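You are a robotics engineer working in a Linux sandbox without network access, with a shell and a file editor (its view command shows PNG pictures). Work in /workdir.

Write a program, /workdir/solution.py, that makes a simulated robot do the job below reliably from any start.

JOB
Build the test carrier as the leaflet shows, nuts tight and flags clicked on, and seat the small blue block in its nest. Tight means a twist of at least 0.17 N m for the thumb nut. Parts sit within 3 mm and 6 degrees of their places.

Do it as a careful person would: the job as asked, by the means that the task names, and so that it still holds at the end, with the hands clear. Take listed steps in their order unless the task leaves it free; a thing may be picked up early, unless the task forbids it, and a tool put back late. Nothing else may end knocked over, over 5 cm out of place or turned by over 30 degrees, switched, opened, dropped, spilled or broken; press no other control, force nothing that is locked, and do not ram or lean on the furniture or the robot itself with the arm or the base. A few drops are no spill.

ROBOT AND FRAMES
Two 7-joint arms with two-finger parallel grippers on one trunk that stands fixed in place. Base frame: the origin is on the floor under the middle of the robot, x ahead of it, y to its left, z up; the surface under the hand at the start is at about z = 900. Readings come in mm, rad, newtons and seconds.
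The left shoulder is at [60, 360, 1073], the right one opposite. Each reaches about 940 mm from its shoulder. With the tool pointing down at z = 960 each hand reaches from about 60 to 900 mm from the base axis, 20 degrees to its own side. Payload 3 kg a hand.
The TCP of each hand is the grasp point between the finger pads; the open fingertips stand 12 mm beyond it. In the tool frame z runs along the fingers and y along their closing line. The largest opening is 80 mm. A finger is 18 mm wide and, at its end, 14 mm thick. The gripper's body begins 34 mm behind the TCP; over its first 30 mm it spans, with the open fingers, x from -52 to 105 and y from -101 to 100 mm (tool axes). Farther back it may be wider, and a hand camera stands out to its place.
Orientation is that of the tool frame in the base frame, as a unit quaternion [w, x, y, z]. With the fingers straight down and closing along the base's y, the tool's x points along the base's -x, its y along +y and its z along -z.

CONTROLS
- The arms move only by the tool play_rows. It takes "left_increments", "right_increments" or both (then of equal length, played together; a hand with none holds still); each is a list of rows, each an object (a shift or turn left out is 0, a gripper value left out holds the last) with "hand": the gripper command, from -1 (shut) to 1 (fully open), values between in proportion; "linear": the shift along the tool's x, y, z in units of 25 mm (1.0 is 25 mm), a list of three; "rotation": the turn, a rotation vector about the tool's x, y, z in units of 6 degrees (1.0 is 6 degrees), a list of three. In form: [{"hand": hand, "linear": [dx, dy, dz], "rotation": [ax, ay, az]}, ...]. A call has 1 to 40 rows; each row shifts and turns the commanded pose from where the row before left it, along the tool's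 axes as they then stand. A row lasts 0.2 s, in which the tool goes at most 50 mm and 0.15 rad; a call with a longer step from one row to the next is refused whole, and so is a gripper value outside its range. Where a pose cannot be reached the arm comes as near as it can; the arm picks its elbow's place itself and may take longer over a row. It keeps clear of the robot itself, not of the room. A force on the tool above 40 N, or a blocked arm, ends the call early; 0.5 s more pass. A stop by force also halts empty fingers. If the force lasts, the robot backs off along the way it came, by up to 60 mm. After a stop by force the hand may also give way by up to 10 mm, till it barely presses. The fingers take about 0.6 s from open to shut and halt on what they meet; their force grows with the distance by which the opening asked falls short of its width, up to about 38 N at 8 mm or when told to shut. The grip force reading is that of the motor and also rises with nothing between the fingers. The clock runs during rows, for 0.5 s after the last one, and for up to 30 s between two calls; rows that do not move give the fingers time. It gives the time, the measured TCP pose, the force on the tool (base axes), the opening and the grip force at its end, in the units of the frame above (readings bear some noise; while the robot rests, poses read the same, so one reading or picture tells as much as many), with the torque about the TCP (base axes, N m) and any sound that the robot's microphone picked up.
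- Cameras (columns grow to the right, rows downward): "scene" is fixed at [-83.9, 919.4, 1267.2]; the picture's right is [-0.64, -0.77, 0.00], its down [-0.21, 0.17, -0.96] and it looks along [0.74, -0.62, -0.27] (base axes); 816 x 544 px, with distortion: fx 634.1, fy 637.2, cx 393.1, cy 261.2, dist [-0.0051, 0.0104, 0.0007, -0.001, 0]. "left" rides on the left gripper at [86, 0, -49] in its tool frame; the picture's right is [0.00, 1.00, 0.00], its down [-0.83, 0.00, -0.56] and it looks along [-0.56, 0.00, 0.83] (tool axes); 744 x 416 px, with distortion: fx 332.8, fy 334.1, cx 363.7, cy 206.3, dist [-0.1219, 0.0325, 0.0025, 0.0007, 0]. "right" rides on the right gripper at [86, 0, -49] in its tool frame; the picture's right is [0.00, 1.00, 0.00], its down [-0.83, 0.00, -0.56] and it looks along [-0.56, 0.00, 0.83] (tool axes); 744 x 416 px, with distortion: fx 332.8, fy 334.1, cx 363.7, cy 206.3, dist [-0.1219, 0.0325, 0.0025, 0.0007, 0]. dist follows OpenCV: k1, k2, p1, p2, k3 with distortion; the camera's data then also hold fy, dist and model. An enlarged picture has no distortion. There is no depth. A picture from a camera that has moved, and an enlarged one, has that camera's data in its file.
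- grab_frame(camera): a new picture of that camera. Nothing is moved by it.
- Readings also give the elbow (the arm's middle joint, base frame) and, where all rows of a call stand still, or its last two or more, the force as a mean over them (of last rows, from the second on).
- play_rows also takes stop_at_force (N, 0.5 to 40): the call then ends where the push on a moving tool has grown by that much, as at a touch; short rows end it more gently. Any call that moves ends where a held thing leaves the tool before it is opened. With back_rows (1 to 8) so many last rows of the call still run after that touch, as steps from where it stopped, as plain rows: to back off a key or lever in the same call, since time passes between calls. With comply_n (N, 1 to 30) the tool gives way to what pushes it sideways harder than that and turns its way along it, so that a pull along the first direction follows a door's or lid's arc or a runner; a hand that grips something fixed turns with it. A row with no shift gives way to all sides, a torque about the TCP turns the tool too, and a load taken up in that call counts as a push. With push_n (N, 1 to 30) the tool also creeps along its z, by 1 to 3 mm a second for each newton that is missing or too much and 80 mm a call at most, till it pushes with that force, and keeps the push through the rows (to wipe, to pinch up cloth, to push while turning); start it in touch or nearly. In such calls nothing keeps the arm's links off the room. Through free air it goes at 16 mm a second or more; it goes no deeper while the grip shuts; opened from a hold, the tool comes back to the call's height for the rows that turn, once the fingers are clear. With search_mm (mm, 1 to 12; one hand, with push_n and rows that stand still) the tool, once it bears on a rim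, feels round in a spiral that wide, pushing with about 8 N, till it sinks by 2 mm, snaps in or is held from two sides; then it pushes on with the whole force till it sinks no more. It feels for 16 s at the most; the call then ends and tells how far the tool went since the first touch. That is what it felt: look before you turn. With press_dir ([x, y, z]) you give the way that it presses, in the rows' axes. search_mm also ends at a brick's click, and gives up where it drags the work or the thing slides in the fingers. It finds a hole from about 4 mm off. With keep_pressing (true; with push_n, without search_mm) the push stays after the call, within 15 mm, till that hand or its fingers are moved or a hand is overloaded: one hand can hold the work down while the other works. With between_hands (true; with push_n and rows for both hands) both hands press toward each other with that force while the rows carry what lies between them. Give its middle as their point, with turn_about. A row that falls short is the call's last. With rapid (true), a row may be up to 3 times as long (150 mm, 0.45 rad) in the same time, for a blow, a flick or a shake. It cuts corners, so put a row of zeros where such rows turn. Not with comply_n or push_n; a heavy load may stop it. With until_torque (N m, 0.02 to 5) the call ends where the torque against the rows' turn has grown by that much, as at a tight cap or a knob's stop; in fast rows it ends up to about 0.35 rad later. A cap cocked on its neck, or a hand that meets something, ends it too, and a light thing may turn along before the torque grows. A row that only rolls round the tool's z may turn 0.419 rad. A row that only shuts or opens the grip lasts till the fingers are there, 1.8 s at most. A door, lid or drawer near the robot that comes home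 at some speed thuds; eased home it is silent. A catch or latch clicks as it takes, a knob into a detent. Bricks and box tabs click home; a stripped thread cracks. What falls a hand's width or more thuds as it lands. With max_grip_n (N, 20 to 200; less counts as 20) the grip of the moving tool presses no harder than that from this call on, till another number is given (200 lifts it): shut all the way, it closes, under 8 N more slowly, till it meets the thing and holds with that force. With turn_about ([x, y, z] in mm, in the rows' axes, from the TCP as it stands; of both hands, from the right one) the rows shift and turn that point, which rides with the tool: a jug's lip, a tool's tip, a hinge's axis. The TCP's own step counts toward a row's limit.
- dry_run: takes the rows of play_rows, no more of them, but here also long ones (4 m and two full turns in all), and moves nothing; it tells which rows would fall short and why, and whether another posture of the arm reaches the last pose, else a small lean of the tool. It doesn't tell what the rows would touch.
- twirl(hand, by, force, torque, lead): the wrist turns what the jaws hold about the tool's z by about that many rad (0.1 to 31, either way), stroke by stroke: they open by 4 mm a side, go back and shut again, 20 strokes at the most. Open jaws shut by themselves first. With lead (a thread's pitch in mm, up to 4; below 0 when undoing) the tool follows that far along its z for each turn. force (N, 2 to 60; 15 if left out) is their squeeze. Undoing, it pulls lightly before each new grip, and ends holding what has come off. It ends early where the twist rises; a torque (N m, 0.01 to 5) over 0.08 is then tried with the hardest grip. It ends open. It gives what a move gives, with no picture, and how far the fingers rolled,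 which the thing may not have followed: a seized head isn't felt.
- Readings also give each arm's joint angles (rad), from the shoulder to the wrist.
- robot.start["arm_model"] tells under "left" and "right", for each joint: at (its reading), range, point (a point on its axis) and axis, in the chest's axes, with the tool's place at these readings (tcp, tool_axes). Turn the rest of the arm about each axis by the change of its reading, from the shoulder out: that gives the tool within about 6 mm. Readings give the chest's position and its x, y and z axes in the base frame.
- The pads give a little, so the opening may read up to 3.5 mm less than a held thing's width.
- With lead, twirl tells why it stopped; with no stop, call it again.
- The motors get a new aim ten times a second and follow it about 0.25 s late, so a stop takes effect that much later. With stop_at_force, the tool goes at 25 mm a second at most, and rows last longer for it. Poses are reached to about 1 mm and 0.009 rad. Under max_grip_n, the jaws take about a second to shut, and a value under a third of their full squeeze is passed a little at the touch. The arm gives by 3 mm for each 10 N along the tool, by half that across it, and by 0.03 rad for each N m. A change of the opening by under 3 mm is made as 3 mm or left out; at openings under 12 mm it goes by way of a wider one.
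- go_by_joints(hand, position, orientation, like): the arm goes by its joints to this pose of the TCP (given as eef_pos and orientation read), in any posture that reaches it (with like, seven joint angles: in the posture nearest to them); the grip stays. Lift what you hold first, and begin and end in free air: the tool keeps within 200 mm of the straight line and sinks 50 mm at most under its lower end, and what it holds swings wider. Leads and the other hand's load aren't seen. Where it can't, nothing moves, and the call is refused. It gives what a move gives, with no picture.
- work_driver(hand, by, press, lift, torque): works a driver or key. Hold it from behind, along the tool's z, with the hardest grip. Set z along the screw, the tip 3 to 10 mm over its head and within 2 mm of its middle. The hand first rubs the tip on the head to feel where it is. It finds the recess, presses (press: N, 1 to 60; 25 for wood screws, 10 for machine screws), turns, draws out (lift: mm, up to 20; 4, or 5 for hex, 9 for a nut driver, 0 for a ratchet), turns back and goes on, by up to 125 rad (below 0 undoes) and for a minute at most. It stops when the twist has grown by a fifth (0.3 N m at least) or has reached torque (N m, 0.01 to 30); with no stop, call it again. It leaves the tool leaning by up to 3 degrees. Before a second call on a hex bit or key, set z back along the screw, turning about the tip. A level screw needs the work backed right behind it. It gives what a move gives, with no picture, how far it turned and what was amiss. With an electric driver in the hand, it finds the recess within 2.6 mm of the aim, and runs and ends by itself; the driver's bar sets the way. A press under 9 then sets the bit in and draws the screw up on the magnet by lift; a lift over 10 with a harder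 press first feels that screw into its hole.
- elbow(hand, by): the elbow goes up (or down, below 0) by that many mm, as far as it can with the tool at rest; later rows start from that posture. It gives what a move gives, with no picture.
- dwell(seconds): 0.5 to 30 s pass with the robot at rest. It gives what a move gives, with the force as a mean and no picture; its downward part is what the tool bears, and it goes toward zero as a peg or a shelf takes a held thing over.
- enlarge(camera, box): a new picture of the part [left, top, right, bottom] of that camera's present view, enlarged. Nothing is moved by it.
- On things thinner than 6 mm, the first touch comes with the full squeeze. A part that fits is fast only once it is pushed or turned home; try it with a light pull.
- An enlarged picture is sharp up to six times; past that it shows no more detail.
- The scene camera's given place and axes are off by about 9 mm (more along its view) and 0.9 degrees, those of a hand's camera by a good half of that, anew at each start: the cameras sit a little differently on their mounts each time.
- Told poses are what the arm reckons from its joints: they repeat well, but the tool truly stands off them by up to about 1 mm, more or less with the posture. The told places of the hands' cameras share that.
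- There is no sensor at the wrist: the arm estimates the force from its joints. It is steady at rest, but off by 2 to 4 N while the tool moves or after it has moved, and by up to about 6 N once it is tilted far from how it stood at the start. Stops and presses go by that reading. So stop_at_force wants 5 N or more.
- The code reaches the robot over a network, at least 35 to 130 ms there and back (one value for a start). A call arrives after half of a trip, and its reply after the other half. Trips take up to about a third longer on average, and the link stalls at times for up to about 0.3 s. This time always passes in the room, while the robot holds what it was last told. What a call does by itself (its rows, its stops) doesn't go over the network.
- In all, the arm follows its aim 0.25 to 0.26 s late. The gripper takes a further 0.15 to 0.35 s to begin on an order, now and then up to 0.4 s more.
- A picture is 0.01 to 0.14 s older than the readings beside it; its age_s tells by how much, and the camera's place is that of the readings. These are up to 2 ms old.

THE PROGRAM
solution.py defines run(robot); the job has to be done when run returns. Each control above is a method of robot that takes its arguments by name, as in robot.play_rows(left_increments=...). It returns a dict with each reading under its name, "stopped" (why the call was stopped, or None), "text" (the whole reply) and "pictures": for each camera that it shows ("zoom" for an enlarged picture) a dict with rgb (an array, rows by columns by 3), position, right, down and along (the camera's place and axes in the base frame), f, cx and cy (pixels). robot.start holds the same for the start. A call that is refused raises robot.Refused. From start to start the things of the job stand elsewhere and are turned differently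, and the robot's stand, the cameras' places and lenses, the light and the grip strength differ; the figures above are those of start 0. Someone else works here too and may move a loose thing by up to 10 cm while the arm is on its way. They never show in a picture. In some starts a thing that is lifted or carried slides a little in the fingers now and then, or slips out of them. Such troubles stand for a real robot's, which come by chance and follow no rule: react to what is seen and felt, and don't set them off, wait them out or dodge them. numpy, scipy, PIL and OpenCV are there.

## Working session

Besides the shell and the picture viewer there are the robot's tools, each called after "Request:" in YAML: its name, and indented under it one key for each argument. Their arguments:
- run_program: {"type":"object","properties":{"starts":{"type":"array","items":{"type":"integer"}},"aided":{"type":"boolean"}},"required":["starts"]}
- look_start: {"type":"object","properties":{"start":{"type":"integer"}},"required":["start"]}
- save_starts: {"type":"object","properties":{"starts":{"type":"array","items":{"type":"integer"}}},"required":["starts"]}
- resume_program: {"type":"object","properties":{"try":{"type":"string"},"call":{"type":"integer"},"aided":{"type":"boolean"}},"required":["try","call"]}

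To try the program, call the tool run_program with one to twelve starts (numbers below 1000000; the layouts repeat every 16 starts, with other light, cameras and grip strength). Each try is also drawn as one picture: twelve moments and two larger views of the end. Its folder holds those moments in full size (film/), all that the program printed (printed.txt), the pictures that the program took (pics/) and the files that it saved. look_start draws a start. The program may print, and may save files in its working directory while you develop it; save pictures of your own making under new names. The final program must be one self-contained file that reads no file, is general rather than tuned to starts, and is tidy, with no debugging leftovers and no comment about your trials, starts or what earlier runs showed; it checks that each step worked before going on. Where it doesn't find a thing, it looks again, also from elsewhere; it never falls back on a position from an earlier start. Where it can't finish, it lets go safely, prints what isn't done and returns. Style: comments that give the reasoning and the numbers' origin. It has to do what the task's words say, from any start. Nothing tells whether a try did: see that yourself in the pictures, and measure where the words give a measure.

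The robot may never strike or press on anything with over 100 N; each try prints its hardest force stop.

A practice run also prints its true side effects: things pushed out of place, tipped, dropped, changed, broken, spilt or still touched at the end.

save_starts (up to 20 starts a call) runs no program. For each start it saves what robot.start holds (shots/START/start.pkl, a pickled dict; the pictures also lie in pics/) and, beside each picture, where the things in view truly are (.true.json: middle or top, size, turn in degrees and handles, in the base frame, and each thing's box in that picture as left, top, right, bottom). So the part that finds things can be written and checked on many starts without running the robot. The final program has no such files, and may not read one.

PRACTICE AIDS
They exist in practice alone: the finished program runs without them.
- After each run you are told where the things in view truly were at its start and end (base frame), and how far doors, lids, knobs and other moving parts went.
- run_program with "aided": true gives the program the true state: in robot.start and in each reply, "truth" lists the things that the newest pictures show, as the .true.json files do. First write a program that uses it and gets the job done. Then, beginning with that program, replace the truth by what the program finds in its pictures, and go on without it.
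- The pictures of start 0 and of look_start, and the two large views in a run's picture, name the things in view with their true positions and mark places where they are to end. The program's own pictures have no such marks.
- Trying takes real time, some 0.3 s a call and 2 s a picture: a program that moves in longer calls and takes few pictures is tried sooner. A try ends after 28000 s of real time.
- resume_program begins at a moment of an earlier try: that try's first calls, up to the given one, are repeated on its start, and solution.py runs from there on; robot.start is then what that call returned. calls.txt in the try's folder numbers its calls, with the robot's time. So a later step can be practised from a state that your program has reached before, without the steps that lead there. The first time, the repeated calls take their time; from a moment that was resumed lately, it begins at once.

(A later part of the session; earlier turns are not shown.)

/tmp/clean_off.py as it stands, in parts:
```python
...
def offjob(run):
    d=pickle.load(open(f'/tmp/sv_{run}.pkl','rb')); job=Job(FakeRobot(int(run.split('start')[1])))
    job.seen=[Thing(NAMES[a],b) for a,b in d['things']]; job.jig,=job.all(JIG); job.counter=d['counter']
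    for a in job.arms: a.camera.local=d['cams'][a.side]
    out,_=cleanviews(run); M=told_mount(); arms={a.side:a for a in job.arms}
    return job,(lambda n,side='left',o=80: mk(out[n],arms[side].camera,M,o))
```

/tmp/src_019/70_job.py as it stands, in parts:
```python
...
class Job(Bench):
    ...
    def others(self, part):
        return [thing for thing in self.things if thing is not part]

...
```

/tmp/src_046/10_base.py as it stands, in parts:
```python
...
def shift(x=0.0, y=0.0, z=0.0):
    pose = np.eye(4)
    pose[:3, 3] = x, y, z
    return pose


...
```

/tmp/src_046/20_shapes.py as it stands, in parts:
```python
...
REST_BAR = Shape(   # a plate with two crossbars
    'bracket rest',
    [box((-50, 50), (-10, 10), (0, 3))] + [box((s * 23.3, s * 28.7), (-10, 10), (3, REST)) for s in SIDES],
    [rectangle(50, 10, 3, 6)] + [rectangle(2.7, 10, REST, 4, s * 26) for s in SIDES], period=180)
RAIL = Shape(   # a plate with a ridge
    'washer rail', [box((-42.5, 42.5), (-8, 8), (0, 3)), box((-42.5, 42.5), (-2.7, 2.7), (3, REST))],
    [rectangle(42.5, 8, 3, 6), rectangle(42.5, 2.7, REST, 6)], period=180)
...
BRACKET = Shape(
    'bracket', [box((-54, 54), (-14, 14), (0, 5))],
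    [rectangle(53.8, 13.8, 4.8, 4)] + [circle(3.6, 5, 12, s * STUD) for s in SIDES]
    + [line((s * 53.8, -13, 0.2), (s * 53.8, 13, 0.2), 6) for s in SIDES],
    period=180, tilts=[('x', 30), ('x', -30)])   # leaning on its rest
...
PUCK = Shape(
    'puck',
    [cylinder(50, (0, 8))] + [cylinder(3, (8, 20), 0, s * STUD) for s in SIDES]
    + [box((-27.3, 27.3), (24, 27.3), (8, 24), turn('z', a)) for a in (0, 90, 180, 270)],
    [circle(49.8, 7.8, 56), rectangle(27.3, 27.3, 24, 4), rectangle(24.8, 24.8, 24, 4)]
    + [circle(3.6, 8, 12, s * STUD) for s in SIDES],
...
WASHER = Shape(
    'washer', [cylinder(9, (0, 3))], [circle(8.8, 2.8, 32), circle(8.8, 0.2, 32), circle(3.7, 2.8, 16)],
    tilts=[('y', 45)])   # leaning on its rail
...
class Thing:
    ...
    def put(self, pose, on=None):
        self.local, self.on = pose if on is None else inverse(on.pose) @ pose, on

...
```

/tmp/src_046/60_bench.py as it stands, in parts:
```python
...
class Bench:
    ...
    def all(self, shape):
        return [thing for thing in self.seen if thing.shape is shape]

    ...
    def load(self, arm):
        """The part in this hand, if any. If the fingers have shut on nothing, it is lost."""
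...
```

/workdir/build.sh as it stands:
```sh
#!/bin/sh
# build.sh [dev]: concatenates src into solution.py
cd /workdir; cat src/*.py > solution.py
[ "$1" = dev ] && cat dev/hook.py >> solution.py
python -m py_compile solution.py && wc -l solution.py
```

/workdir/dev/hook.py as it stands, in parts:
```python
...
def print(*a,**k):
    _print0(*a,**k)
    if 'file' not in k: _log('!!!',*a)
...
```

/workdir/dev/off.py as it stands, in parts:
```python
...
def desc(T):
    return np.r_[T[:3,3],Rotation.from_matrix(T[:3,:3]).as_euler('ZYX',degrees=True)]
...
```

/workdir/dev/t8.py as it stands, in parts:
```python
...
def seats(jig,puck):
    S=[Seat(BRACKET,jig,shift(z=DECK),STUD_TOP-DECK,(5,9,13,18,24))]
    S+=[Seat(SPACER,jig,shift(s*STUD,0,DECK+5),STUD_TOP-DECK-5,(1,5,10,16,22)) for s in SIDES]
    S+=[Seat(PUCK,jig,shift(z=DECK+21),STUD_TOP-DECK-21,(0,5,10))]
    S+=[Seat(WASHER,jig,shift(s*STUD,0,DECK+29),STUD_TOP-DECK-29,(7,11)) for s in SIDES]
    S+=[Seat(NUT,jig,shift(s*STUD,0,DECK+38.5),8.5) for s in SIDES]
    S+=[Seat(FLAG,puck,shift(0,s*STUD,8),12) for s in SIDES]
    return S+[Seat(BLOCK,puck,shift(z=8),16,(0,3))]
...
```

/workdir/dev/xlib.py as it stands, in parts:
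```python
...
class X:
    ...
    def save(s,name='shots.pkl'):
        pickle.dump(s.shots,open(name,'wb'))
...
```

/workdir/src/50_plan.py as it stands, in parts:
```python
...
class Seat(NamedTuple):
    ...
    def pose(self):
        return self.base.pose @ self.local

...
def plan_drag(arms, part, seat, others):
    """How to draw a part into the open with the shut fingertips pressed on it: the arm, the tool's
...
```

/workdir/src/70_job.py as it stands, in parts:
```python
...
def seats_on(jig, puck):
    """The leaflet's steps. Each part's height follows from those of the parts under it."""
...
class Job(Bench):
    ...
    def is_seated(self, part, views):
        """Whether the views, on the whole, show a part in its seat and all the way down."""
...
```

View /workdir/runs/046_start118/film.png

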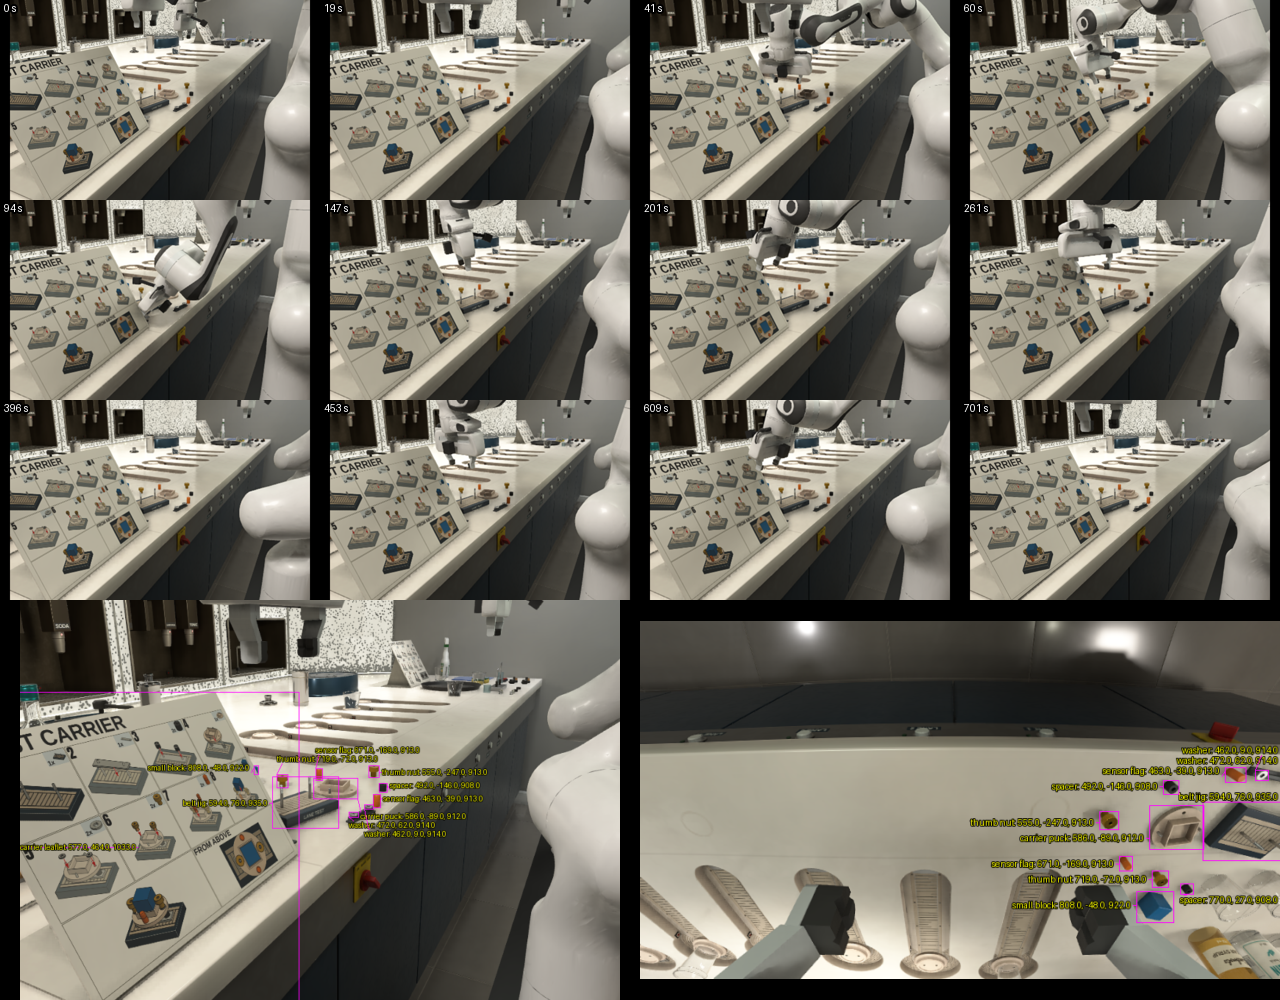

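```bash
cd /workdir; export OMP_NUM_THREADS=1 OPENBLAS_NUM_THREADS=1
cat > /tmp/a120b.py <<'E'
exec(open('/tmp/clean_off.py').read())
job,V=offjob('046_start120')
puck,=job.all(PUCK); seats=seats_on(job.jig,puck); used=set()
for s in seats[:6]:
    p=next(t for t in job.all(s.shape) if t not in used); used.add(p); p.put(s.pose,s.base)
w=p
print('first',job.is_seated(w,[V(206,'left',27)]))
for g in ((208,211,213),(215,217,219),(222,226,228),(208,211,213,222,226,228)): print(g,job.is_seated(w,[V(n) for n in g]))
print('before it was there',job.is_seated(w,[V(178,'left',18),V(186,'left',27),V(199,'left',18),V(165)]))
# parts that are not there yet must not be seen
for s in seats[6:]:
    p=job.all(s.shape)[0]; old=p.pose; p.put(s.pose,s.base); print(s.shape.name,[job.is_seated(p,[V(n) for n in g]) for g in ((208,211,213),(222,226,228))]); p.put(old)
E
python3 /tmp/a120b.py & 
cat > /tmp/dragt.py <<'E'
exec(open('/tmp/clean_off.py').read())
job,V=offjob('046_start120')
puck,=job.all(PUCK); seats=seats_on(job.jig,puck)
w=job.all(WASHER)[0]; rail,=job.all(RAIL); w.put(rail.pose@shift(0,18,0))
t=time.time(); p=plan_drag(job.arms,w,seats[4],job.others(w)); print('washer',time.time()-t,p and (p[0].side,desc(p[1]),desc(p[2]),p[3][:3,3]))
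b,=job.all(BRACKET); rest,=job.all(REST_BAR); b.put(rest.pose@shift(0,26,0))
t=time.time(); p=plan_drag(job.arms,b,seats[0],job.others(b)); print('bracket',time.time()-t,p and (p[0].side,desc(p[1]),desc(p[2]),p[3][:3,3]))
E
python3 /tmp/dragt.py; wait; sed -n 68,92p src/70_job.py; sed -n 262,295p src/70_job.py
```

```text
first False
(208, 211, 213) True
(215, 217, 219) True
(222, 226, 228) True
(208, 211, 213, 222, 226, 228) True
before it was there False
thumb nut [np.False_, np.False_]
thumb nut [np.False_, np.False_]
flag [np.False_, np.False_]
flag [np.False_, np.False_]
block [np.False_, np.False_]
washer 5.876007795333862 ('left', array([ 496.21,  248.44,  916.4 , -165.52,  -12.  ,  180.  ]), array([ 496.21,  248.44, 1016.4 , -165.52,  -12.  ,  180.  ]), array([ 20.01, -77.46,   0.  ]))
bracket 7.990063190460205 ('left', array([671.86, 321.5 , 917.  , 167.41,   0.  , 180.  ]), array([ 671.86,  321.5 , 1017.  ,  167.41,    0.  ,  180.  ]), array([ 21.44, -33.77,   0.  ]))

    # Taking a part

    def drag(self, part, seat):
        """Draws a part into the open under the shut fingertips, which cling better than the counter."""
        if not (plan := plan_drag(self.arms, part, seat, self.others(part))):
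            return False
        arm, touch, top, way = plan
        self.travel(arm, top, 2)
        self.lose(part)
        try:
            arm.glide(top)
            self.descend(arm, [raised(touch, 10)], part)
            arm.move(raised(touch, -5), speed=8, stop_at=5)
            top = way @ top
            arm.wipe(way @ arm.aim, 7)
            part.put(way @ part.pose)
        finally:
            self.withdraw(arm, [top])
        return True

    def choose_grasp(self, part, seat, failed):
        """Plans a grasp. If another loose part leaves too little room, that one is set aside first."""
        is_leaning = part.shape is BRACKET and not part.is_upright()   # no finger gets at its lower edge
        grasp = None if is_leaning else plan_grasp(self.arms, part, seat, self.things, failed)[0]

    def is_seated(self, part, views):
        """Whether the views, on the whole, show a part in its seat and all the way down."""
        home, matches, heights = part.local, [], []
        for view in views:
            if is_in_view(part, [view], self.things) and self.find_jig(view, part):
                matches.append(fit([(view, part)], {part: (0.6, 0.6, 3, 1, 1, 1)}, (3, 2, 1), self.things))
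                heights.append((part.local - home)[2, 3])
                part.local = home
        return bool(matches) and np.mean(matches) >= GOOD_MATCH and np.median(heights) < 2

    def inspect(self, part, seat):
        """Checks a part that has been put on: in a picture from where the hand is and, while there
        is a doubt, in slanting ones from several sides, which show heights better. In the nest's
        shadow a washer hardly stands out, so a single view may well miss it."""
        if self.is_seated(part, [self.arms[0].look()]):
            return
        views = []
        for height in (CARRY + 50, CARRY + 35):
            views += self.look_round(part.pose, height, CAMERA_SLANT)
            if self.is_seated(part, views):
                return
        if not any(self.find_jig(view, part) for view in views):
            self.lose(self.jig)
            raise Trouble('the jig is not where it was')
        self.lose(part)
        self.find_lost(seat)
        if part.on is None:
            raise Trouble(f'the {part.shape.name} is not in its place')

    # Making parts fast

    def free_rolls(self, part, height, opening):
        """The arm that can turn farthest with its TCP so high over a part's underside, pointing
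```

```bash
cd /workdir; ./build.sh; python3 -m py_compile solution.py && wc -l solution.py; awk 'length>120' solution.py | wc -l; python3 -m pyflakes solution.py 2>&1 | head; cp solution.py /tmp/solution_clean_047.py; rm -rf /tmp/src_047; cp -r src /tmp/src_047
```

```text
2111 solution.py
2111 solution.py
0
python3.13: No module named pyflakes
```

Request:
run_program:
  starts: [128,129,130,131,132,133,134,135,136,137,138,139]

```text
start 128: the program ran to its end; ended at 843 s after 414 calls; force stops 0; side effects: none; picture: runs/047_start128/film.png
truly, at the start (base frame, mm): belt jig middle [684.0, 220.0, 935.0], turned -76.0 degrees; belt bracket middle [575.0, 375.0, 915.0], turned -2.0 degrees; carrier puck middle [658.0, 62.0, 912.0], turned -174.0 degrees; spacer middle [551.0, 23.0, 908.0], turned -44.0 degrees; washer middle [535.0, 169.0, 914.0], turned -91.0 degrees; spacer middle [553.0, 226.0, 908.0], turned 94.0 degrees; washer middle [533.0, 115.0, 914.0], turned -91.0 degrees; small block middle [942.0, 119.0, 922.0], turned -138.0 degrees; thumb nut middle [557.0, -66.0, 913.0], turned -30.0 degrees; sensor flag middle [649.0, -32.0, 913.0], turned 125.0 degrees; thumb nut middle [654.0, -153.0, 913.0], turned 57.0 degrees; sensor flag middle [702.0, -47.0, 913.0], turned -103.0 degrees; parts rest middle [575.0, 375.0, 906.0], turned -2.0 degrees; parts rest middle [534.0, 142.0, 906.0], turned -1.0 degrees; plastic cup middle [800.0, 370.0, 938.0], turned -90.0 degrees; plastic cup middle [810.0, 250.0, 938.0], turned -90.0 degrees
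truly, at the end (base frame, mm): belt jig middle [684.0, 220.0, 935.0], turned -76.0 degrees; belt bracket middle [684.0, 220.0, 926.0], turned 104.0 degrees; carrier puck middle [684.0, 221.0, 956.0], turned -76.0 degrees; spacer middle [693.0, 181.0, 937.0], turned -46.0 degrees; washer middle [675.0, 258.0, 955.0], turned -61.0 degrees; spacer middle [675.0, 259.0, 937.0], turned 116.0 degrees; washer middle [694.0, 182.0, 955.0], turned -76.0 degrees; small block middle [683.0, 221.0, 976.0], turned 14.0 degrees; thumb nut middle [675.0, 259.0, 970.0], turned -26.0 degrees; sensor flag middle [645.0, 211.0, 967.0], turned 94.0 degrees; thumb nut middle [693.0, 181.0, 970.0], turned 62.0 degrees; sensor flag middle [723.0, 230.0, 967.0], turned -89.0 degrees; carrier leaflet middle [631.0, 655.0, 1033.0], turned -87.0 degrees; parts rest middle [575.0, 375.0, 906.0], turned -2.0 degrees
truly, parts that move: first lane key slides from 0 (shut) to 5 (open) mm: -0 at the start, -0 to -0 on the way, -0 at the end; main switch turns from 0 (shut) to 90 (open) degrees: 0 at the start, 0 to 0 on the way, 0 at the end; second lane key slides from 0 (shut) to 5 (open) mm: -0 at the start, -0 to -0 on the way, -0 at the end; sugar syrup pump slides from 0 (shut) to 13 (open) mm: -0 at the start, -0 to -0 on the way, -0 at the end
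The carrier is built, its nuts are tight, its flags clicked on, and the block is in its nest.

start 129: the program ran to its end; ended at 927 s after 427 calls; force stops 0; side effects: none; picture: runs/047_start129/film.png
truly, at the start (base frame, mm): belt jig middle [638.0, 48.0, 935.0], turned 90.0 degrees; belt bracket middle [599.0, 179.0, 915.0], turned 2.0 degrees; carrier puck middle [648.0, -107.0, 912.0], turned -4.0 degrees; spacer middle [517.0, -118.0, 908.0], turned 74.0 degrees; washer middle [532.0, 106.0, 914.0], turned -101.0 degrees; spacer middle [789.0, 6.0, 908.0], turned 33.0 degrees; washer middle [521.0, 53.0, 914.0], turned -101.0 degrees; small block middle [892.0, 7.0, 922.0], turned -83.0 degrees; thumb nut middle [707.0, -245.0, 913.0], turned 165.0 degrees; sensor flag middle [774.0, -112.0, 913.0], turned -152.0 degrees; thumb nut middle [660.0, -192.0, 913.0], turned 104.0 degrees; sensor flag middle [541.0, -63.0, 913.0], turned 161.0 degrees; parts rest middle [599.0, 179.0, 906.0], turned 2.0 degrees; plastic cup middle [800.0, 220.0, 938.0], turned -90.0 degrees; parts rest middle [526.0, 79.0, 906.0], turned -11.0 degrees; plastic cup middle [810.0, 100.0, 938.0], turned -90.0 degrees
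truly, at the end (base frame, mm): belt jig middle [637.0, 48.0, 935.0], turned 90.0 degrees; belt bracket middle [637.0, 48.0, 926.0], turned 90.0 degrees; carrier puck middle [637.0, 49.0, 956.0], turned -90.0 degrees; spacer middle [637.0, 9.0, 937.0], turned 74.0 degrees; washer middle [637.0, 89.0, 955.0], turned -108.0 degrees; spacer middle [637.0, 89.0, 937.0], turned 46.0 degrees; washer middle [637.0, 9.0, 955.0], turned 120.0 degrees; small block middle [636.0, 49.0, 976.0], turned 0.0 degrees; thumb nut middle [637.0, 8.0, 970.0], turned 169.0 degrees; sensor flag middle [677.0, 48.0, 967.0], turned -138.0 degrees; thumb nut middle [637.0, 88.0, 970.0], turned 102.0 degrees; sensor flag middle [597.0, 49.0, 967.0], turned 101.0 degrees; carrier leaflet middle [611.0, 484.0, 1033.0], turned -85.0 degrees
truly, parts that move: main switch turns from 0 (shut) to 90 (open) degrees: 0 at the start, 0 to 0 on the way, 0 at the end; sugar syrup pump slides from 0 (shut) to 13 (open) mm: -0 at the start, -0 to -0 on the way, -0 at the end
Setback: the spacer has moved.
The carrier is built, its nuts are tight, its flags clicked on, and the block is in its nest.

start 130: the program ran to its end; ended at 826 s after 420 calls; force stops 0; side effects: none; picture: runs/047_start130/film.png
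truly, at the start (base frame, mm): belt jig middle [534.0, 51.0, 935.0], turned -101.0 degrees; belt bracket middle [519.0, 207.0, 915.0], turned -5.0 degrees; carrier puck middle [538.0, -135.0, 912.0], turned -106.0 degrees; spacer middle [692.0, -91.0, 908.0], turned -170.0 degrees; washer middle [413.0, 126.0, 914.0], turned -91.0 degrees; spacer middle [644.0, 109.0, 908.0], turned 165.0 degrees; washer middle [412.0, 72.0, 914.0], turned -91.0 degrees; small block middle [757.0, -160.0, 922.0], turned -89.0 degrees; thumb nut middle [660.0, -198.0, 913.0], turned -75.0 degrees; sensor flag middle [445.0, -56.0, 913.0], turned -154.0 degrees; thumb nut middle [470.0, -241.0, 913.0], turned 55.0 degrees; sensor flag middle [528.0, -257.0, 913.0], turned 106.0 degrees; plastic cup middle [700.0, 220.0, 938.0], turned -90.0 degrees; spirit measure middle [710.0, 330.0, 944.0], turned -90.0 degrees; sugar syrup pump middle [922.0, 200.0, 1115.0], slid to -0.0 (shut 0.0, open 13.0); lid middle [960.0, 340.0, 1159.0], turned -80.0 degrees
truly, at the end (base frame, mm): belt jig middle [534.0, 51.0, 935.0], turned -101.0 degrees; belt bracket middle [534.0, 50.0, 926.0], turned -101.0 degrees; carrier puck middle [534.0, 50.0, 956.0], turned -101.0 degrees; spacer middle [527.0, 11.0, 937.0], turned -152.0 degrees; washer middle [526.0, 12.0, 955.0], turned -115.0 degrees; spacer middle [541.0, 90.0, 937.0], turned 154.0 degrees; washer middle [542.0, 90.0, 955.0], turned -97.0 degrees; small block middle [534.0, 51.0, 976.0], turned -11.0 degrees; thumb nut middle [541.0, 90.0, 970.0], turned -62.0 degrees; sensor flag middle [495.0, 58.0, 967.0], turned 164.0 degrees; thumb nut middle [526.0, 11.0, 970.0], turned 32.0 degrees; sensor flag middle [573.0, 43.0, 967.0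], turned 141.0 degrees; carrier leaflet middle [539.0, 501.0, 1033.0], turned -86.0 degrees
truly, parts that move: sugar syrup pump slides from 0 (shut) to 13 (open) mm: -0 at the start, -0 to -0 on the way, -0 at the end; main switch turns from 0 (shut) to 90 (open) degrees: 0 at the start, 0 to 0 on the way, 0 at the end; first lane key slides from 0 (shut) to 5 (open) mm: -0 at the start, -0 to -0 on the way, -0 at the end
Setback: a part has slipped out of the right hand.
The carrier is built, its nuts are tight, its flags clicked on, and the block is in its nest.

start 131: the program ran to its end; ended at 786 s after 394 calls; force stops 0; side effects: none; picture: runs/047_start131/film.png
truly, at the start (base frame, mm): belt jig middle [530.0, 10.0, 935.0], turned -90.0 degrees; belt bracket middle [519.0, 139.0, 915.0], turned 2.0 degrees; carrier puck middle [566.0, -139.0, 912.0], turned 91.0 degrees; spacer middle [793.0, -66.0, 908.0], turned 113.0 degrees; washer middle [430.0, 18.0, 914.0], turned -78.0 degrees; spacer middle [678.0, -47.0, 908.0], turned -81.0 degrees; washer middle [441.0, -34.0, 914.0], turned -78.0 degrees; small block middle [673.0, -216.0, 922.0], turned 24.0 degrees; thumb nut middle [433.0, -325.0, 913.0], turned 163.0 degrees; sensor flag middle [636.0, 52.0, 913.0], turned -97.0 degrees; thumb nut middle [614.0, -46.0, 913.0], turned 0.0 degrees; sensor flag middle [480.0, -137.0, 913.0], turned 157.0 degrees; carrier leaflet middle [534.0, 438.0, 1033.0], turned -86.0 degrees; parts rest middle [519.0, 139.0, 906.0], turned 2.0 degrees; plastic cup middle [700.0, 170.0, 938.0], turned -90.0 degrees; spirit measure middle [710.0, 280.0, 944.0], turned -90.0 degrees
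truly, at the end (base frame, mm): belt jig middle [529.0, 10.0, 935.0], turned -90.0 degrees; belt bracket middle [529.0, 10.0, 926.0], turned 90.0 degrees; carrier puck middle [529.0, 10.0, 956.0], turned 90.0 degrees; spacer middle [529.0, -30.0, 937.0], turned 101.0 degrees; spacer middle [529.0, 50.0, 937.0], turned -81.0 degrees; washer middle [529.0, -30.0, 955.0], turned -63.0 degrees; small block middle [529.0, 11.0, 976.0], turned 1.0 degrees; thumb nut middle [529.0, -30.0, 970.0], turned 174.0 degrees; sensor flag middle [569.0, 10.0, 967.0], turned -113.0 degrees; thumb nut middle [529.0, 50.0, 970.0], turned -10.0 degrees; sensor flag middle [489.0, 10.0, 967.0], turned 83.0 degrees; carrier leaflet middle [534.0, 438.0, 1033.0], turned -86.0 degrees
truly, parts that move: sugar syrup pump slides from 0 (shut) to 13 (open) mm: -0 at the start, -0 to -0 on the way, -0 at the end; main switch turns from 0 (shut) to 90 (open) degrees: 0 at the start, 0 to 0 on the way, 0 at the end
The carrier is built, its nuts are tight, its flags clicked on, and the block is in its nest.

start 132: the program ran to its end; ended at 788 s after 407 calls; force stops 0; side effects: none; picture: runs/047_start132/film.png
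truly, at the start (base frame, mm): belt jig middle [604.0, 191.0, 935.0], turned -88.0 degrees; belt bracket middle [603.0, 311.0, 915.0], turned 13.0 degrees; carrier puck middle [797.0, 40.0, 912.0], turned -103.0 degrees; spacer middle [683.0, -1.0, 908.0], turned -111.0 degrees; washer middle [464.0, 113.0, 914.0], turned -79.0 degrees; spacer middle [472.0, 301.0, 908.0], turned 93.0 degrees; washer middle [475.0, 60.0, 914.0], turned -79.0 degrees; small block middle [580.0, -12.0, 922.0], turned 111.0 degrees; thumb nut middle [479.0, -100.0, 913.0], turned 154.0 degrees; sensor flag middle [583.0, 65.0, 913.0], turned -95.0 degrees; thumb nut middle [704.0, -163.0, 913.0], turned -127.0 degrees; sensor flag middle [611.0, -166.0, 913.0], turned 159.0 degrees; parts rest middle [603.0, 311.0, 906.0], turned 13.0 degrees; parts rest middle [470.0, 86.0, 906.0], turned 11.0 degrees; plastic cup middle [750.0, 320.0, 938.0], turned -90.0 degrees; plastic cup middle [760.0, 200.0, 938.0], turned -90.0 degrees
truly, at the end (base frame, mm): belt jig middle [604.0, 191.0, 935.0], turned -87.0 degrees; belt bracket middle [604.0, 191.0, 926.0], turned 93.0 degrees; carrier puck middle [604.0, 192.0, 956.0], turned -88.0 degrees; spacer middle [605.0, 151.0, 937.0], turned -130.0 degrees; washer middle [602.0, 231.0, 955.0], turned -72.0 degrees; spacer middle [602.0, 231.0, 937.0], turned 81.0 degrees; washer middle [606.0, 152.0, 955.0], turned -72.0 degrees; small block middle [604.0, 191.0, 976.0], turned 2.0 degrees; thumb nut middle [602.0, 231.0, 970.0], turned 166.0 degrees; sensor flag middle [564.0, 190.0, 967.0], turned -122.0 degrees; thumb nut middle [605.0, 151.0, 970.0], turned -138.0 degrees; sensor flag middle [644.0, 193.0, 967.0], turned -123.0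 degrees; carrier leaflet middle [590.0, 594.0, 1033.0], turned -85.0 degrees
truly, parts that move: main switch turns from 0 (shut) to 90 (open) degrees: 0 at the start, 0 to 0 on the way, 0 at the end; first lane key slides from 0 (shut) to 5 (open) mm: -0 at the start, -0 to -0 on the way, -0 at the end; second lane key slides from 0 (shut) to 5 (open) mm: -0 at the start, -0 to -0 on the way, -0 at the end
The carrier is built, its nuts are tight, its flags clicked on, and the block is in its nest.

start 133: the program ran to its end; ended at 874 s after 431 calls; force stops 0; side effects: none; picture: runs/047_start133/film.png
truly, at the start (base frame, mm): belt jig middle [571.0, 53.0, 935.0], turned -96.0 degrees; belt bracket middle [630.0, 209.0, 915.0], turned 2.0 degrees; carrier puck middle [615.0, -105.0, 912.0], turned -90.0 degrees; spacer middle [531.0, 191.0, 908.0], turned -48.0 degrees; washer middle [465.0, 28.0, 914.0], turned -92.0 degrees; spacer middle [665.0, 134.0, 908.0], turned 9.0 degrees; washer middle [464.0, -26.0, 914.0], turned -92.0 degrees; small block middle [749.0, -37.0, 922.0], turned 94.0 degrees; thumb nut middle [641.0, -265.0, 913.0], turned -103.0 degrees; sensor flag middle [461.0, 176.0, 913.0], turned 83.0 degrees; thumb nut middle [476.0, -85.0, 913.0], turned -38.0 degrees; sensor flag middle [575.0, -259.0, 913.0], turned 49.0 degrees; carrier leaflet middle [571.0, 476.0, 1033.0], turned -83.0 degrees; plastic cup middle [760.0, 100.0, 938.0], turned -90.0 degrees; parts rest middle [464.0, 1.0, 906.0], turned -2.0 degrees; parts rest middle [630.0, 209.0, 906.0], turned 2.0 degrees
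truly, at the end (base frame, mm): belt jig middle [572.0, 53.0, 935.0], turned -97.0 degrees; belt bracket middle [571.0, 53.0, 926.0], turned 83.0 degrees; carrier puck middle [572.0, 53.0, 956.0], turned -97.0 degrees; spacer middle [567.0, 13.0, 937.0], turned -56.0 degrees; washer middle [576.0, 93.0, 955.0], turned -63.0 degrees; spacer middle [577.0, 92.0, 937.0], turned 2.0 degrees; washer middle [567.0, 13.0, 955.0], turned -82.0 degrees; small block middle [572.0, 53.0, 976.0], turned 83.0 degrees; thumb nut middle [567.0, 13.0, 970.0], turned -106.0 degrees; sensor flag middle [532.0, 58.0, 967.0], turned 1.0 degrees; thumb nut middle [576.0, 92.0, 970.0], turned -54.0 degrees; sensor flag middle [611.0, 48.0, 967.0], turned 90.0 degrees; carrier leaflet middle [571.0, 476.0, 1033.0], turned -83.0 degrees
truly, parts that move: main switch turns from 0 (shut) to 90 (open) degrees: 0 at the start, 0 to 0 on the way, 0 at the end; first lane key slides from 0 (shut) to 5 (open) mm: -0 at the start, -0 to -0 on the way, -0 at the end
Setback: the puck has not come along.
The carrier is built, its nuts are tight, its flags clicked on, and the block is in its nest.

start 134: the program ran to its end; ended at 785 s after 403 calls; force stops 0; side effects: none; picture: runs/047_start134/film.png
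truly, at the start (base frame, mm): belt jig middle [594.0, 76.0, 935.0], turned -105.0 degrees; belt bracket middle [568.0, 214.0, 915.0], turned 0.0 degrees; carrier puck middle [586.0, -89.0, 912.0], turned -172.0 degrees; spacer middle [770.0, 27.0, 908.0], turned -23.0 degrees; washer middle [472.0, 62.0, 914.0], turned -100.0 degrees; spacer middle [492.0, -147.0, 908.0], turned 49.0 degrees; washer middle [462.0, 9.0, 914.0], turned -100.0 degrees; small block middle [808.0, -48.0, 922.0], turned -18.0 degrees; thumb nut middle [719.0, -72.0, 913.0], turned -36.0 degrees; sensor flag middle [463.0, -39.0, 913.0], turned -26.0 degrees; thumb nut middle [555.0, -247.0, 913.0], turned -99.0 degrees; sensor flag middle [671.0, -169.0, 913.0], turned -12.0 degrees; carrier leaflet middle [577.0, 464.0, 1033.0], turned -88.0 degrees; parts rest middle [568.0, 214.0, 906.0], turned 0.0 degrees; plastic cup middle [750.0, 220.0, 938.0], turned -90.0 degrees; spirit measure middle [760.0, 330.0, 944.0], turned -90.0 degrees
truly, at the end (base frame, mm): belt jig middle [594.0, 76.0, 935.0], turned -105.0 degrees; belt bracket middle [594.0, 76.0, 926.0], turned 75.0 degrees; carrier puck middle [594.0, 76.0, 956.0], turned -105.0 degrees; spacer middle [605.0, 115.0, 937.0], turned -22.0 degrees; washer middle [605.0, 115.0, 955.0], turned -115.0 degrees; spacer middle [583.0, 37.0, 937.0], turned 63.0 degrees; washer middle [583.0, 37.0, 955.0], turned -91.0 degrees; small block middle [594.0, 77.0, 976.0], turned 75.0 degrees; thumb nut middle [604.0, 115.0, 970.0], turned -48.0 degrees; sensor flag middle [555.0, 87.0, 967.0], turned -71.0 degrees; thumb nut middle [583.0, 37.0, 970.0], turned -102.0 degrees; sensor flag middle [632.0, 66.0, 967.0], turned 18.0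 degrees; carrier leaflet middle [577.0, 464.0, 1033.0], turned -88.0 degrees
truly, parts that move: main switch turns from 0 (shut) to 90 (open) degrees: 0 at the start, 0 to 0 on the way, 0 at the end; sugar syrup pump slides from 0 (shut) to 13 (open) mm: -0 at the start, -0 to -0 on the way, -0 at the end; first lane key slides from 0 (shut) to 5 (open) mm: -0 at the start, -0 to -0 on the way, -0 at the end
The carrier is built, its nuts are tight, its flags clicked on, and the block is in its nest.

start 135: the program ran to its end; ended at 890 s after 432 calls; force stops 0; side effects: none; picture: runs/047_start135/film.png
truly, at the start (base frame, mm): belt jig middle [611.0, 164.0, 935.0], turned 170.0 degrees; belt bracket middle [605.0, 261.0, 915.0], turned -6.0 degrees; carrier puck middle [657.0, -97.0, 912.0], turned 68.0 degrees; spacer middle [546.0, -68.0, 908.0], turned 31.0 degrees; washer middle [482.0, 194.0, 914.0], turned -103.0 degrees; spacer middle [495.0, 85.0, 908.0], turned -135.0 degrees; washer middle [470.0, 142.0, 914.0], turned -103.0 degrees; small block middle [660.0, 57.0, 922.0], turned -111.0 degrees; thumb nut middle [646.0, -254.0, 913.0], turned 148.0 degrees; sensor flag middle [557.0, 25.0, 913.0], turned -21.0 degrees; thumb nut middle [532.0, -212.0, 913.0], turned 3.0 degrees; sensor flag middle [470.0, -219.0, 913.0], turned -80.0 degrees; carrier leaflet middle [570.0, 537.0, 1033.0], turned -83.0 degrees; parts rest middle [605.0, 261.0, 906.0], turned -6.0 degrees; parts rest middle [476.0, 168.0, 906.0], turned -13.0 degrees; spirit measure middle [760.0, 380.0, 944.0], turned -90.0 degrees
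truly, at the end (base frame, mm): belt jig middle [610.0, 163.0, 935.0], turned 170.0 degrees; belt bracket middle [610.0, 164.0, 926.0], turned -9.0 degrees; carrier puck middle [610.0, 164.0, 956.0], turned 171.0 degrees; spacer middle [650.0, 156.0, 937.0], turned 50.0 degrees; washer middle [571.0, 170.0, 955.0], turned -174.0 degrees; spacer middle [571.0, 170.0, 937.0], turned -128.0 degrees; washer middle [650.0, 156.0, 955.0], turned -174.0 degrees; small block middle [610.0, 164.0, 976.0], turned 170.0 degrees; thumb nut middle [650.0, 157.0, 970.0], turned 148.0 degrees; sensor flag middle [603.0, 124.0, 967.0], turned -45.0 degrees; thumb nut middle [571.0, 170.0, 970.0], turned -7.0 degrees; sensor flag middle [617.0, 203.0, 967.0], turned -89.0 degrees; carrier leaflet middle [570.0, 537.0, 1033.0], turned -83.0 degrees
truly, parts that move: main switch turns from 0 (shut) to 90 (open) degrees: 0 at the start, 0 to 0 on the way, 0 at the end; first lane key slides from 0 (shut) to 5 (open) mm: -0 at the start, -0 to -0 on the way, -0 at the end; second lane key slides from 0 (shut) to 5 (open) mm: -0 at the start, -0 to -0 on the way, -0 at the end
Setback: the spacer has not come along.
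Setback: the thumb nut has moved.
The carrier is built, its nuts are tight, its flags clicked on, and the block is in its nest.

start 136: the program ran to its end; ended at 805 s after 402 calls; force stops 0; side effects: none; picture: runs/047_start136/film.png
truly, at the start (base frame, mm): belt jig middle [618.0, 201.0, 935.0], turned -84.0 degrees; belt bracket middle [684.0, 345.0, 915.0], turned -28.0 degrees; carrier puck middle [665.0, 45.0, 912.0], turned -90.0 degrees; spacer middle [593.0, 365.0, 908.0], turned -102.0 degrees; washer middle [512.0, 280.0, 914.0], turned -75.0 degrees; spacer middle [522.0, 112.0, 908.0], turned -139.0 degrees; washer middle [526.0, 228.0, 914.0], turned -75.0 degrees; small block middle [727.0, 186.0, 922.0], turned -4.0 degrees; thumb nut middle [796.0, 130.0, 913.0], turned -113.0 degrees; sensor flag middle [539.0, 68.0, 913.0], turned 152.0 degrees; thumb nut middle [710.0, 245.0, 913.0], turned -112.0 degrees; sensor flag middle [676.0, -158.0, 913.0], turned -72.0 degrees; parts rest middle [519.0, 254.0, 906.0], turned 15.0 degrees; carrier leaflet middle [615.0, 643.0, 1033.0], turned -84.0 degrees
truly, at the end (base frame, mm): belt jig middle [618.0, 201.0, 935.0], turned -84.0 degrees; belt bracket middle [619.0, 201.0, 926.0], turned -84.0 degrees; carrier puck middle [619.0, 202.0, 956.0], turned -84.0 degrees; spacer middle [614.0, 241.0, 937.0], turned -111.0 degrees; washer middle [623.0, 162.0, 955.0], turned -83.0 degrees; spacer middle [623.0, 162.0, 937.0], turned -132.0 degrees; washer middle [614.0, 241.0, 955.0], turned -101.0 degrees; small block middle [619.0, 201.0, 976.0], turned 96.0 degrees; thumb nut middle [623.0, 162.0, 970.0], turned -147.0 degrees; sensor flag middle [579.0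, 197.0, 967.0], turned -142.0 degrees; thumb nut middle [614.0, 241.0, 970.0], turned -135.0 degrees; sensor flag middle [658.0, 206.0, 967.0], turned -36.0 degrees; carrier leaflet middle [615.0, 643.0, 1033.0], turned -84.0 degrees
truly, parts that move: main switch turns from 0 (shut) to 90 (open) degrees: 0 at the start, 0 to 0 on the way, 0 at the end; first lane key slides from 0 (shut) to 5 (open) mm: -0 at the start, -0 to -0 on the way, -0 at the end; second lane key slides from 0 (shut) to 5 (open) mm: -0 at the start, -0 to -0 on the way, -0 at the end
The carrier is built, its nuts are tight, its flags clicked on, and the block is in its nest.

start 137: the program ran to its end; ended at 850 s after 399 calls; force stops 0; side effects: none; picture: runs/047_start137/film.png
truly, at the start (base frame, mm): belt jig middle [475.0, 48.0, 935.0], turned 87.0 degrees; belt bracket middle [526.0, 176.0, 915.0], turned -9.0 degrees; carrier puck middle [450.0, -112.0, 912.0], turned 1.0 degrees; spacer middle [617.0, -235.0, 908.0], turned -54.0 degrees; washer middle [368.0, 125.0, 914.0], turned -84.0 degrees; spacer middle [529.0, -222.0, 908.0], turned 70.0 degrees; washer middle [373.0, 71.0, 914.0], turned -84.0 degrees; small block middle [744.0, -105.0, 922.0], turned -88.0 degrees; thumb nut middle [526.0, -307.0, 913.0], turned -75.0 degrees; sensor flag middle [595.0, -28.0, 913.0], turned 24.0 degrees; thumb nut middle [394.0, -193.0, 913.0], turned -99.0 degrees; sensor flag middle [581.0, -178.0, 913.0], turned 133.0 degrees; plastic cup middle [650.0, 170.0, 938.0], turned -90.0 degrees; parts rest middle [526.0, 176.0, 906.0], turned -9.0 degrees; plastic cup middle [660.0, 50.0, 938.0], turned -90.0 degrees; spirit measure middle [660.0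, 280.0, 944.0], turned -90.0 degrees
truly, at the end (base frame, mm): belt jig middle [475.0, 48.0, 935.0], turned 87.0 degrees; belt bracket middle [475.0, 48.0, 926.0], turned 86.0 degrees; carrier puck middle [475.0, 48.0, 956.0], turned 87.0 degrees; spacer middle [472.0, 8.0, 937.0], turned -34.0 degrees; washer middle [473.0, 8.0, 955.0], turned -94.0 degrees; spacer middle [477.0, 88.0, 937.0], turned 95.0 degrees; washer middle [477.0, 88.0, 955.0], turned -113.0 degrees; small block middle [475.0, 49.0, 976.0], turned 177.0 degrees; thumb nut middle [473.0, 8.0, 970.0], turned -60.0 degrees; sensor flag middle [435.0, 51.0, 967.0], turned 109.0 degrees; thumb nut middle [477.0, 88.0, 970.0], turned -92.0 degrees; sensor flag middle [515.0, 46.0, 967.0], turned 159.0 degrees; carrier leaflet middle [477.0, 461.0, 1033.0], turned -84.0 degrees
truly, parts that move: sugar syrup pump slides from 0 (shut) to 13 (open) mm: -0 at the start, -0 to -0 on the way, -0 at the end; main switch turns from 0 (shut) to 90 (open) degrees: 0 at the start, 0 to 0 on the way, 0 at the end
The carrier is built, its nuts are tight, its flags clicked on, and the block is in its nest.

start 138: the program ran to its end; ended at 821 s after 407 calls; force stops 1, the hardest at 40 N; side effects: none; picture: runs/047_start138/film.png
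truly, at the start (base frame, mm): belt jig middle [672.0, 73.0, 935.0], turned 86.0 degrees; belt bracket middle [560.0, 248.0, 915.0], turned -27.0 degrees; carrier puck middle [574.0, -92.0, 912.0], turned 78.0 degrees; spacer middle [730.0, 183.0, 908.0], turned 86.0 degrees; washer middle [562.0, 168.0, 914.0], turned -93.0 degrees; spacer middle [845.0, 72.0, 908.0], turned 154.0 degrees; washer middle [559.0, 114.0, 914.0], turned -93.0 degrees; small block middle [769.0, 38.0, 922.0], turned -11.0 degrees; thumb nut middle [642.0, -204.0, 913.0], turned 8.0 degrees; sensor flag middle [720.0, -37.0, 913.0], turned -110.0 degrees; thumb nut middle [672.0, -48.0, 913.0], turned -14.0 degrees; sensor flag middle [552.0, 56.0, 913.0], turned -61.0 degrees; parts rest middle [560.0, 248.0, 906.0], turned -27.0 degrees; carrier leaflet middle [629.0, 528.0, 1033.0], turned -90.0 degrees; parts rest middle [560.0, 141.0, 906.0], turned -3.0 degrees; plastic cup middle [800.0, 270.0, 938.0], turned -90.0 degrees
truly, at the end (base frame, mm): belt jig middle [672.0, 73.0, 935.0], turned 86.0 degrees; belt bracket middle [672.0, 73.0, 926.0], turned -94.0 degrees; carrier puck middle [672.0, 74.0, 956.0], turned 85.0 degrees; spacer middle [674.0, 113.0, 937.0], turned 98.0 degrees; washer middle [669.0, 33.0, 955.0], turned -94.0 degrees; spacer middle [669.0, 33.0, 937.0], turned 147.0 degrees; washer middle [675.0, 113.0, 955.0], turned -114.0 degrees; small block middle [672.0, 73.0, 976.0], turned 85.0 degrees; thumb nut middle [669.0, 33.0, 970.0], turned -7.0 degrees; sensor flag middle [712.0, 70.0, 967.0], turned -177.0 degrees; thumb nut middle [675.0, 113.0, 970.0], turned -26.0 degrees; sensor flag middle [632.0, 77.0, 967.0], turned -110.0 degrees; carrier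 leaflet middle [629.0, 528.0, 1033.0], turned -90.0 degrees
truly, parts that move: main switch turns from 0 (shut) to 90 (open) degrees: 0 at the start, 0 to 0 on the way, 0 at the end; sugar syrup pump slides from 0 (shut) to 13 (open) mm: -0 at the start, -0 to -0 on the way, -0 at the end
The carrier is built, its nuts are tight, its flags clicked on, and the block is in its nest.

start 139: the program ran to its end; ended at 854 s after 412 calls; force stops 0; side effects: none; picture: runs/047_start139/film.png
truly, at the start (base frame, mm): belt jig middle [531.0, 176.0, 935.0], turned -91.0 degrees; belt bracket middle [579.0, 306.0, 915.0], turned -30.0 degrees; carrier puck middle [705.0, 51.0, 912.0], turned -64.0 degrees; spacer middle [425.0, 27.0, 908.0], turned 140.0 degrees; washer middle [433.0, 142.0, 914.0], turned -88.0 degrees; spacer middle [569.0, 3.0, 908.0], turned 10.0 degrees; washer middle [435.0, 88.0, 914.0], turned -88.0 degrees; small block middle [485.0, 4.0, 922.0], turned -96.0 degrees; thumb nut middle [702.0, -143.0, 913.0], turned -99.0 degrees; sensor flag middle [621.0, 146.0, 913.0], turned 51.0 degrees; thumb nut middle [604.0, -103.0, 913.0], turned 71.0 degrees; sensor flag middle [435.0, -113.0, 913.0], turned -54.0 degrees; parts rest middle [579.0, 306.0, 906.0], turned -30.0 degrees; carrier leaflet middle [524.0, 604.0, 1033.0], turned -84.0 degrees; parts rest middle [434.0, 115.0, 906.0], turned 2.0 degrees; plastic cup middle [700.0, 320.0, 938.0], turned -90.0 degrees
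truly, at the end (base frame, mm): belt jig middle [531.0, 176.0, 935.0], turned -91.0 degrees; belt bracket middle [531.0, 176.0, 926.0], turned -91.0 degrees; carrier puck middle [531.0, 177.0, 956.0], turned -91.0 degrees; spacer middle [532.0, 216.0, 937.0], turned 170.0 degrees; washer middle [532.0, 216.0, 955.0], turned -62.0 degrees; spacer middle [530.0, 137.0, 937.0], turned 25.0 degrees; washer middle [530.0, 136.0, 955.0], turned -79.0 degrees; small block middle [531.0, 176.0, 976.0], turned 178.0 degrees; thumb nut middle [530.0, 136.0, 970.0], turned -92.0 degrees; sensor flag middle [491.0, 178.0, 967.0], turned 65.0 degrees; thumb nut middle [532.0, 216.0, 970.0], turned 76.0 degrees; sensor flag middle [571.0, 176.0, 967.0], turned -40.0 degrees; carrier leaflet middle [524.0, 604.0, 1033.0], turned -84.0 degrees
truly, parts that move: sugar syrup pump slides from 0 (shut) to 13 (open) mm: -0 at the start, -0 to -0 on the way, -0 at the end; main switch turns from 0 (shut) to 90 (open) degrees: 0 at the start, 0 to 0 on the way, 0 at the end; first lane key slides from 0 (shut) to 5 (open) mm: -0 at the start, -0 to -0 on the way, -0 at the end
Setback: the spacer has moved.
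The carrier is built, its nuts are tight, its flags clicked on, and the block is in its nest.
```

```bash
cd /workdir; cat > /tmp/m2.py <<'E'
import sys,glob,json,numpy as np
from PIL import Image,ImageDraw
def crop(f,p,half=75,size=400):
    j=json.load(open(f[:-4]+'.json')); d=np.array(p)-j['position']; z=d@j['along']
    u=j['cx']+j['f']*(d@j['right'])/z; v=j['cy']+j['f']*(d@j['down'])/z; r=half*j['f']/z
    im=Image.open(f).convert('RGB').crop((int(u-r),int(v-r),int(u+r),int(v+r))).resize((size,size),Image.LANCZOS)
    ImageDraw.Draw(im).text((4,4),f.split('/')[1][4:]+' '+f.split('/')[-1][:3],fill='yellow'); return im
J={128:(684,220),129:(637,48),130:(534,51),131:(529,10),132:(604,191),133:(572,53),134:(594,76),135:(610,163),136:(618,201),137:(475,48),138:(672,73),139:(531,176)}
if __name__=='__main__':
    W=Image.new('RGB',(1600,1200))
    for k,(s,p) in enumerate(J.items()):
        fs=sorted(glob.glob(f'runs/047_start{s}/pics/*_zoom.png')); W.paste(crop(fs[-1],(*p,965),85),(400*(k%4),400*(k//4)))
    W.save('/tmp/m2.png')
    fs=sorted(glob.glob('runs/047_start131/pics/*_zoom.png')); print(len(fs))
    W=Image.new('RGB',(1600,900))
    sel=[f for f in fs[30:] if np.hypot(*(np.array(json.load(open(f[:-4]+'.json'))['position'][:2])-(529,10)))<150][:15]
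    for k,f in enumerate(sel): W.paste(crop(f,(529,10,955),70,300),(320*(k%5),300*(k//5)))
    W.save('/tmp/m3.png')
E
python3 /tmp/m2.py; grep -v "play_rows$\|enlarge$" runs/047_start138/calls.txt; cat runs/047_start138/printed.txt; ls runs/047_start138
```

```text
89
244 504.0 s twirl
311 665.0 s twirl
The carrier is built, its nuts are tight, its flags clicked on, and the block is in its nest.
calls.txt
film
film.png
pics
printed.txt
solution.py
```

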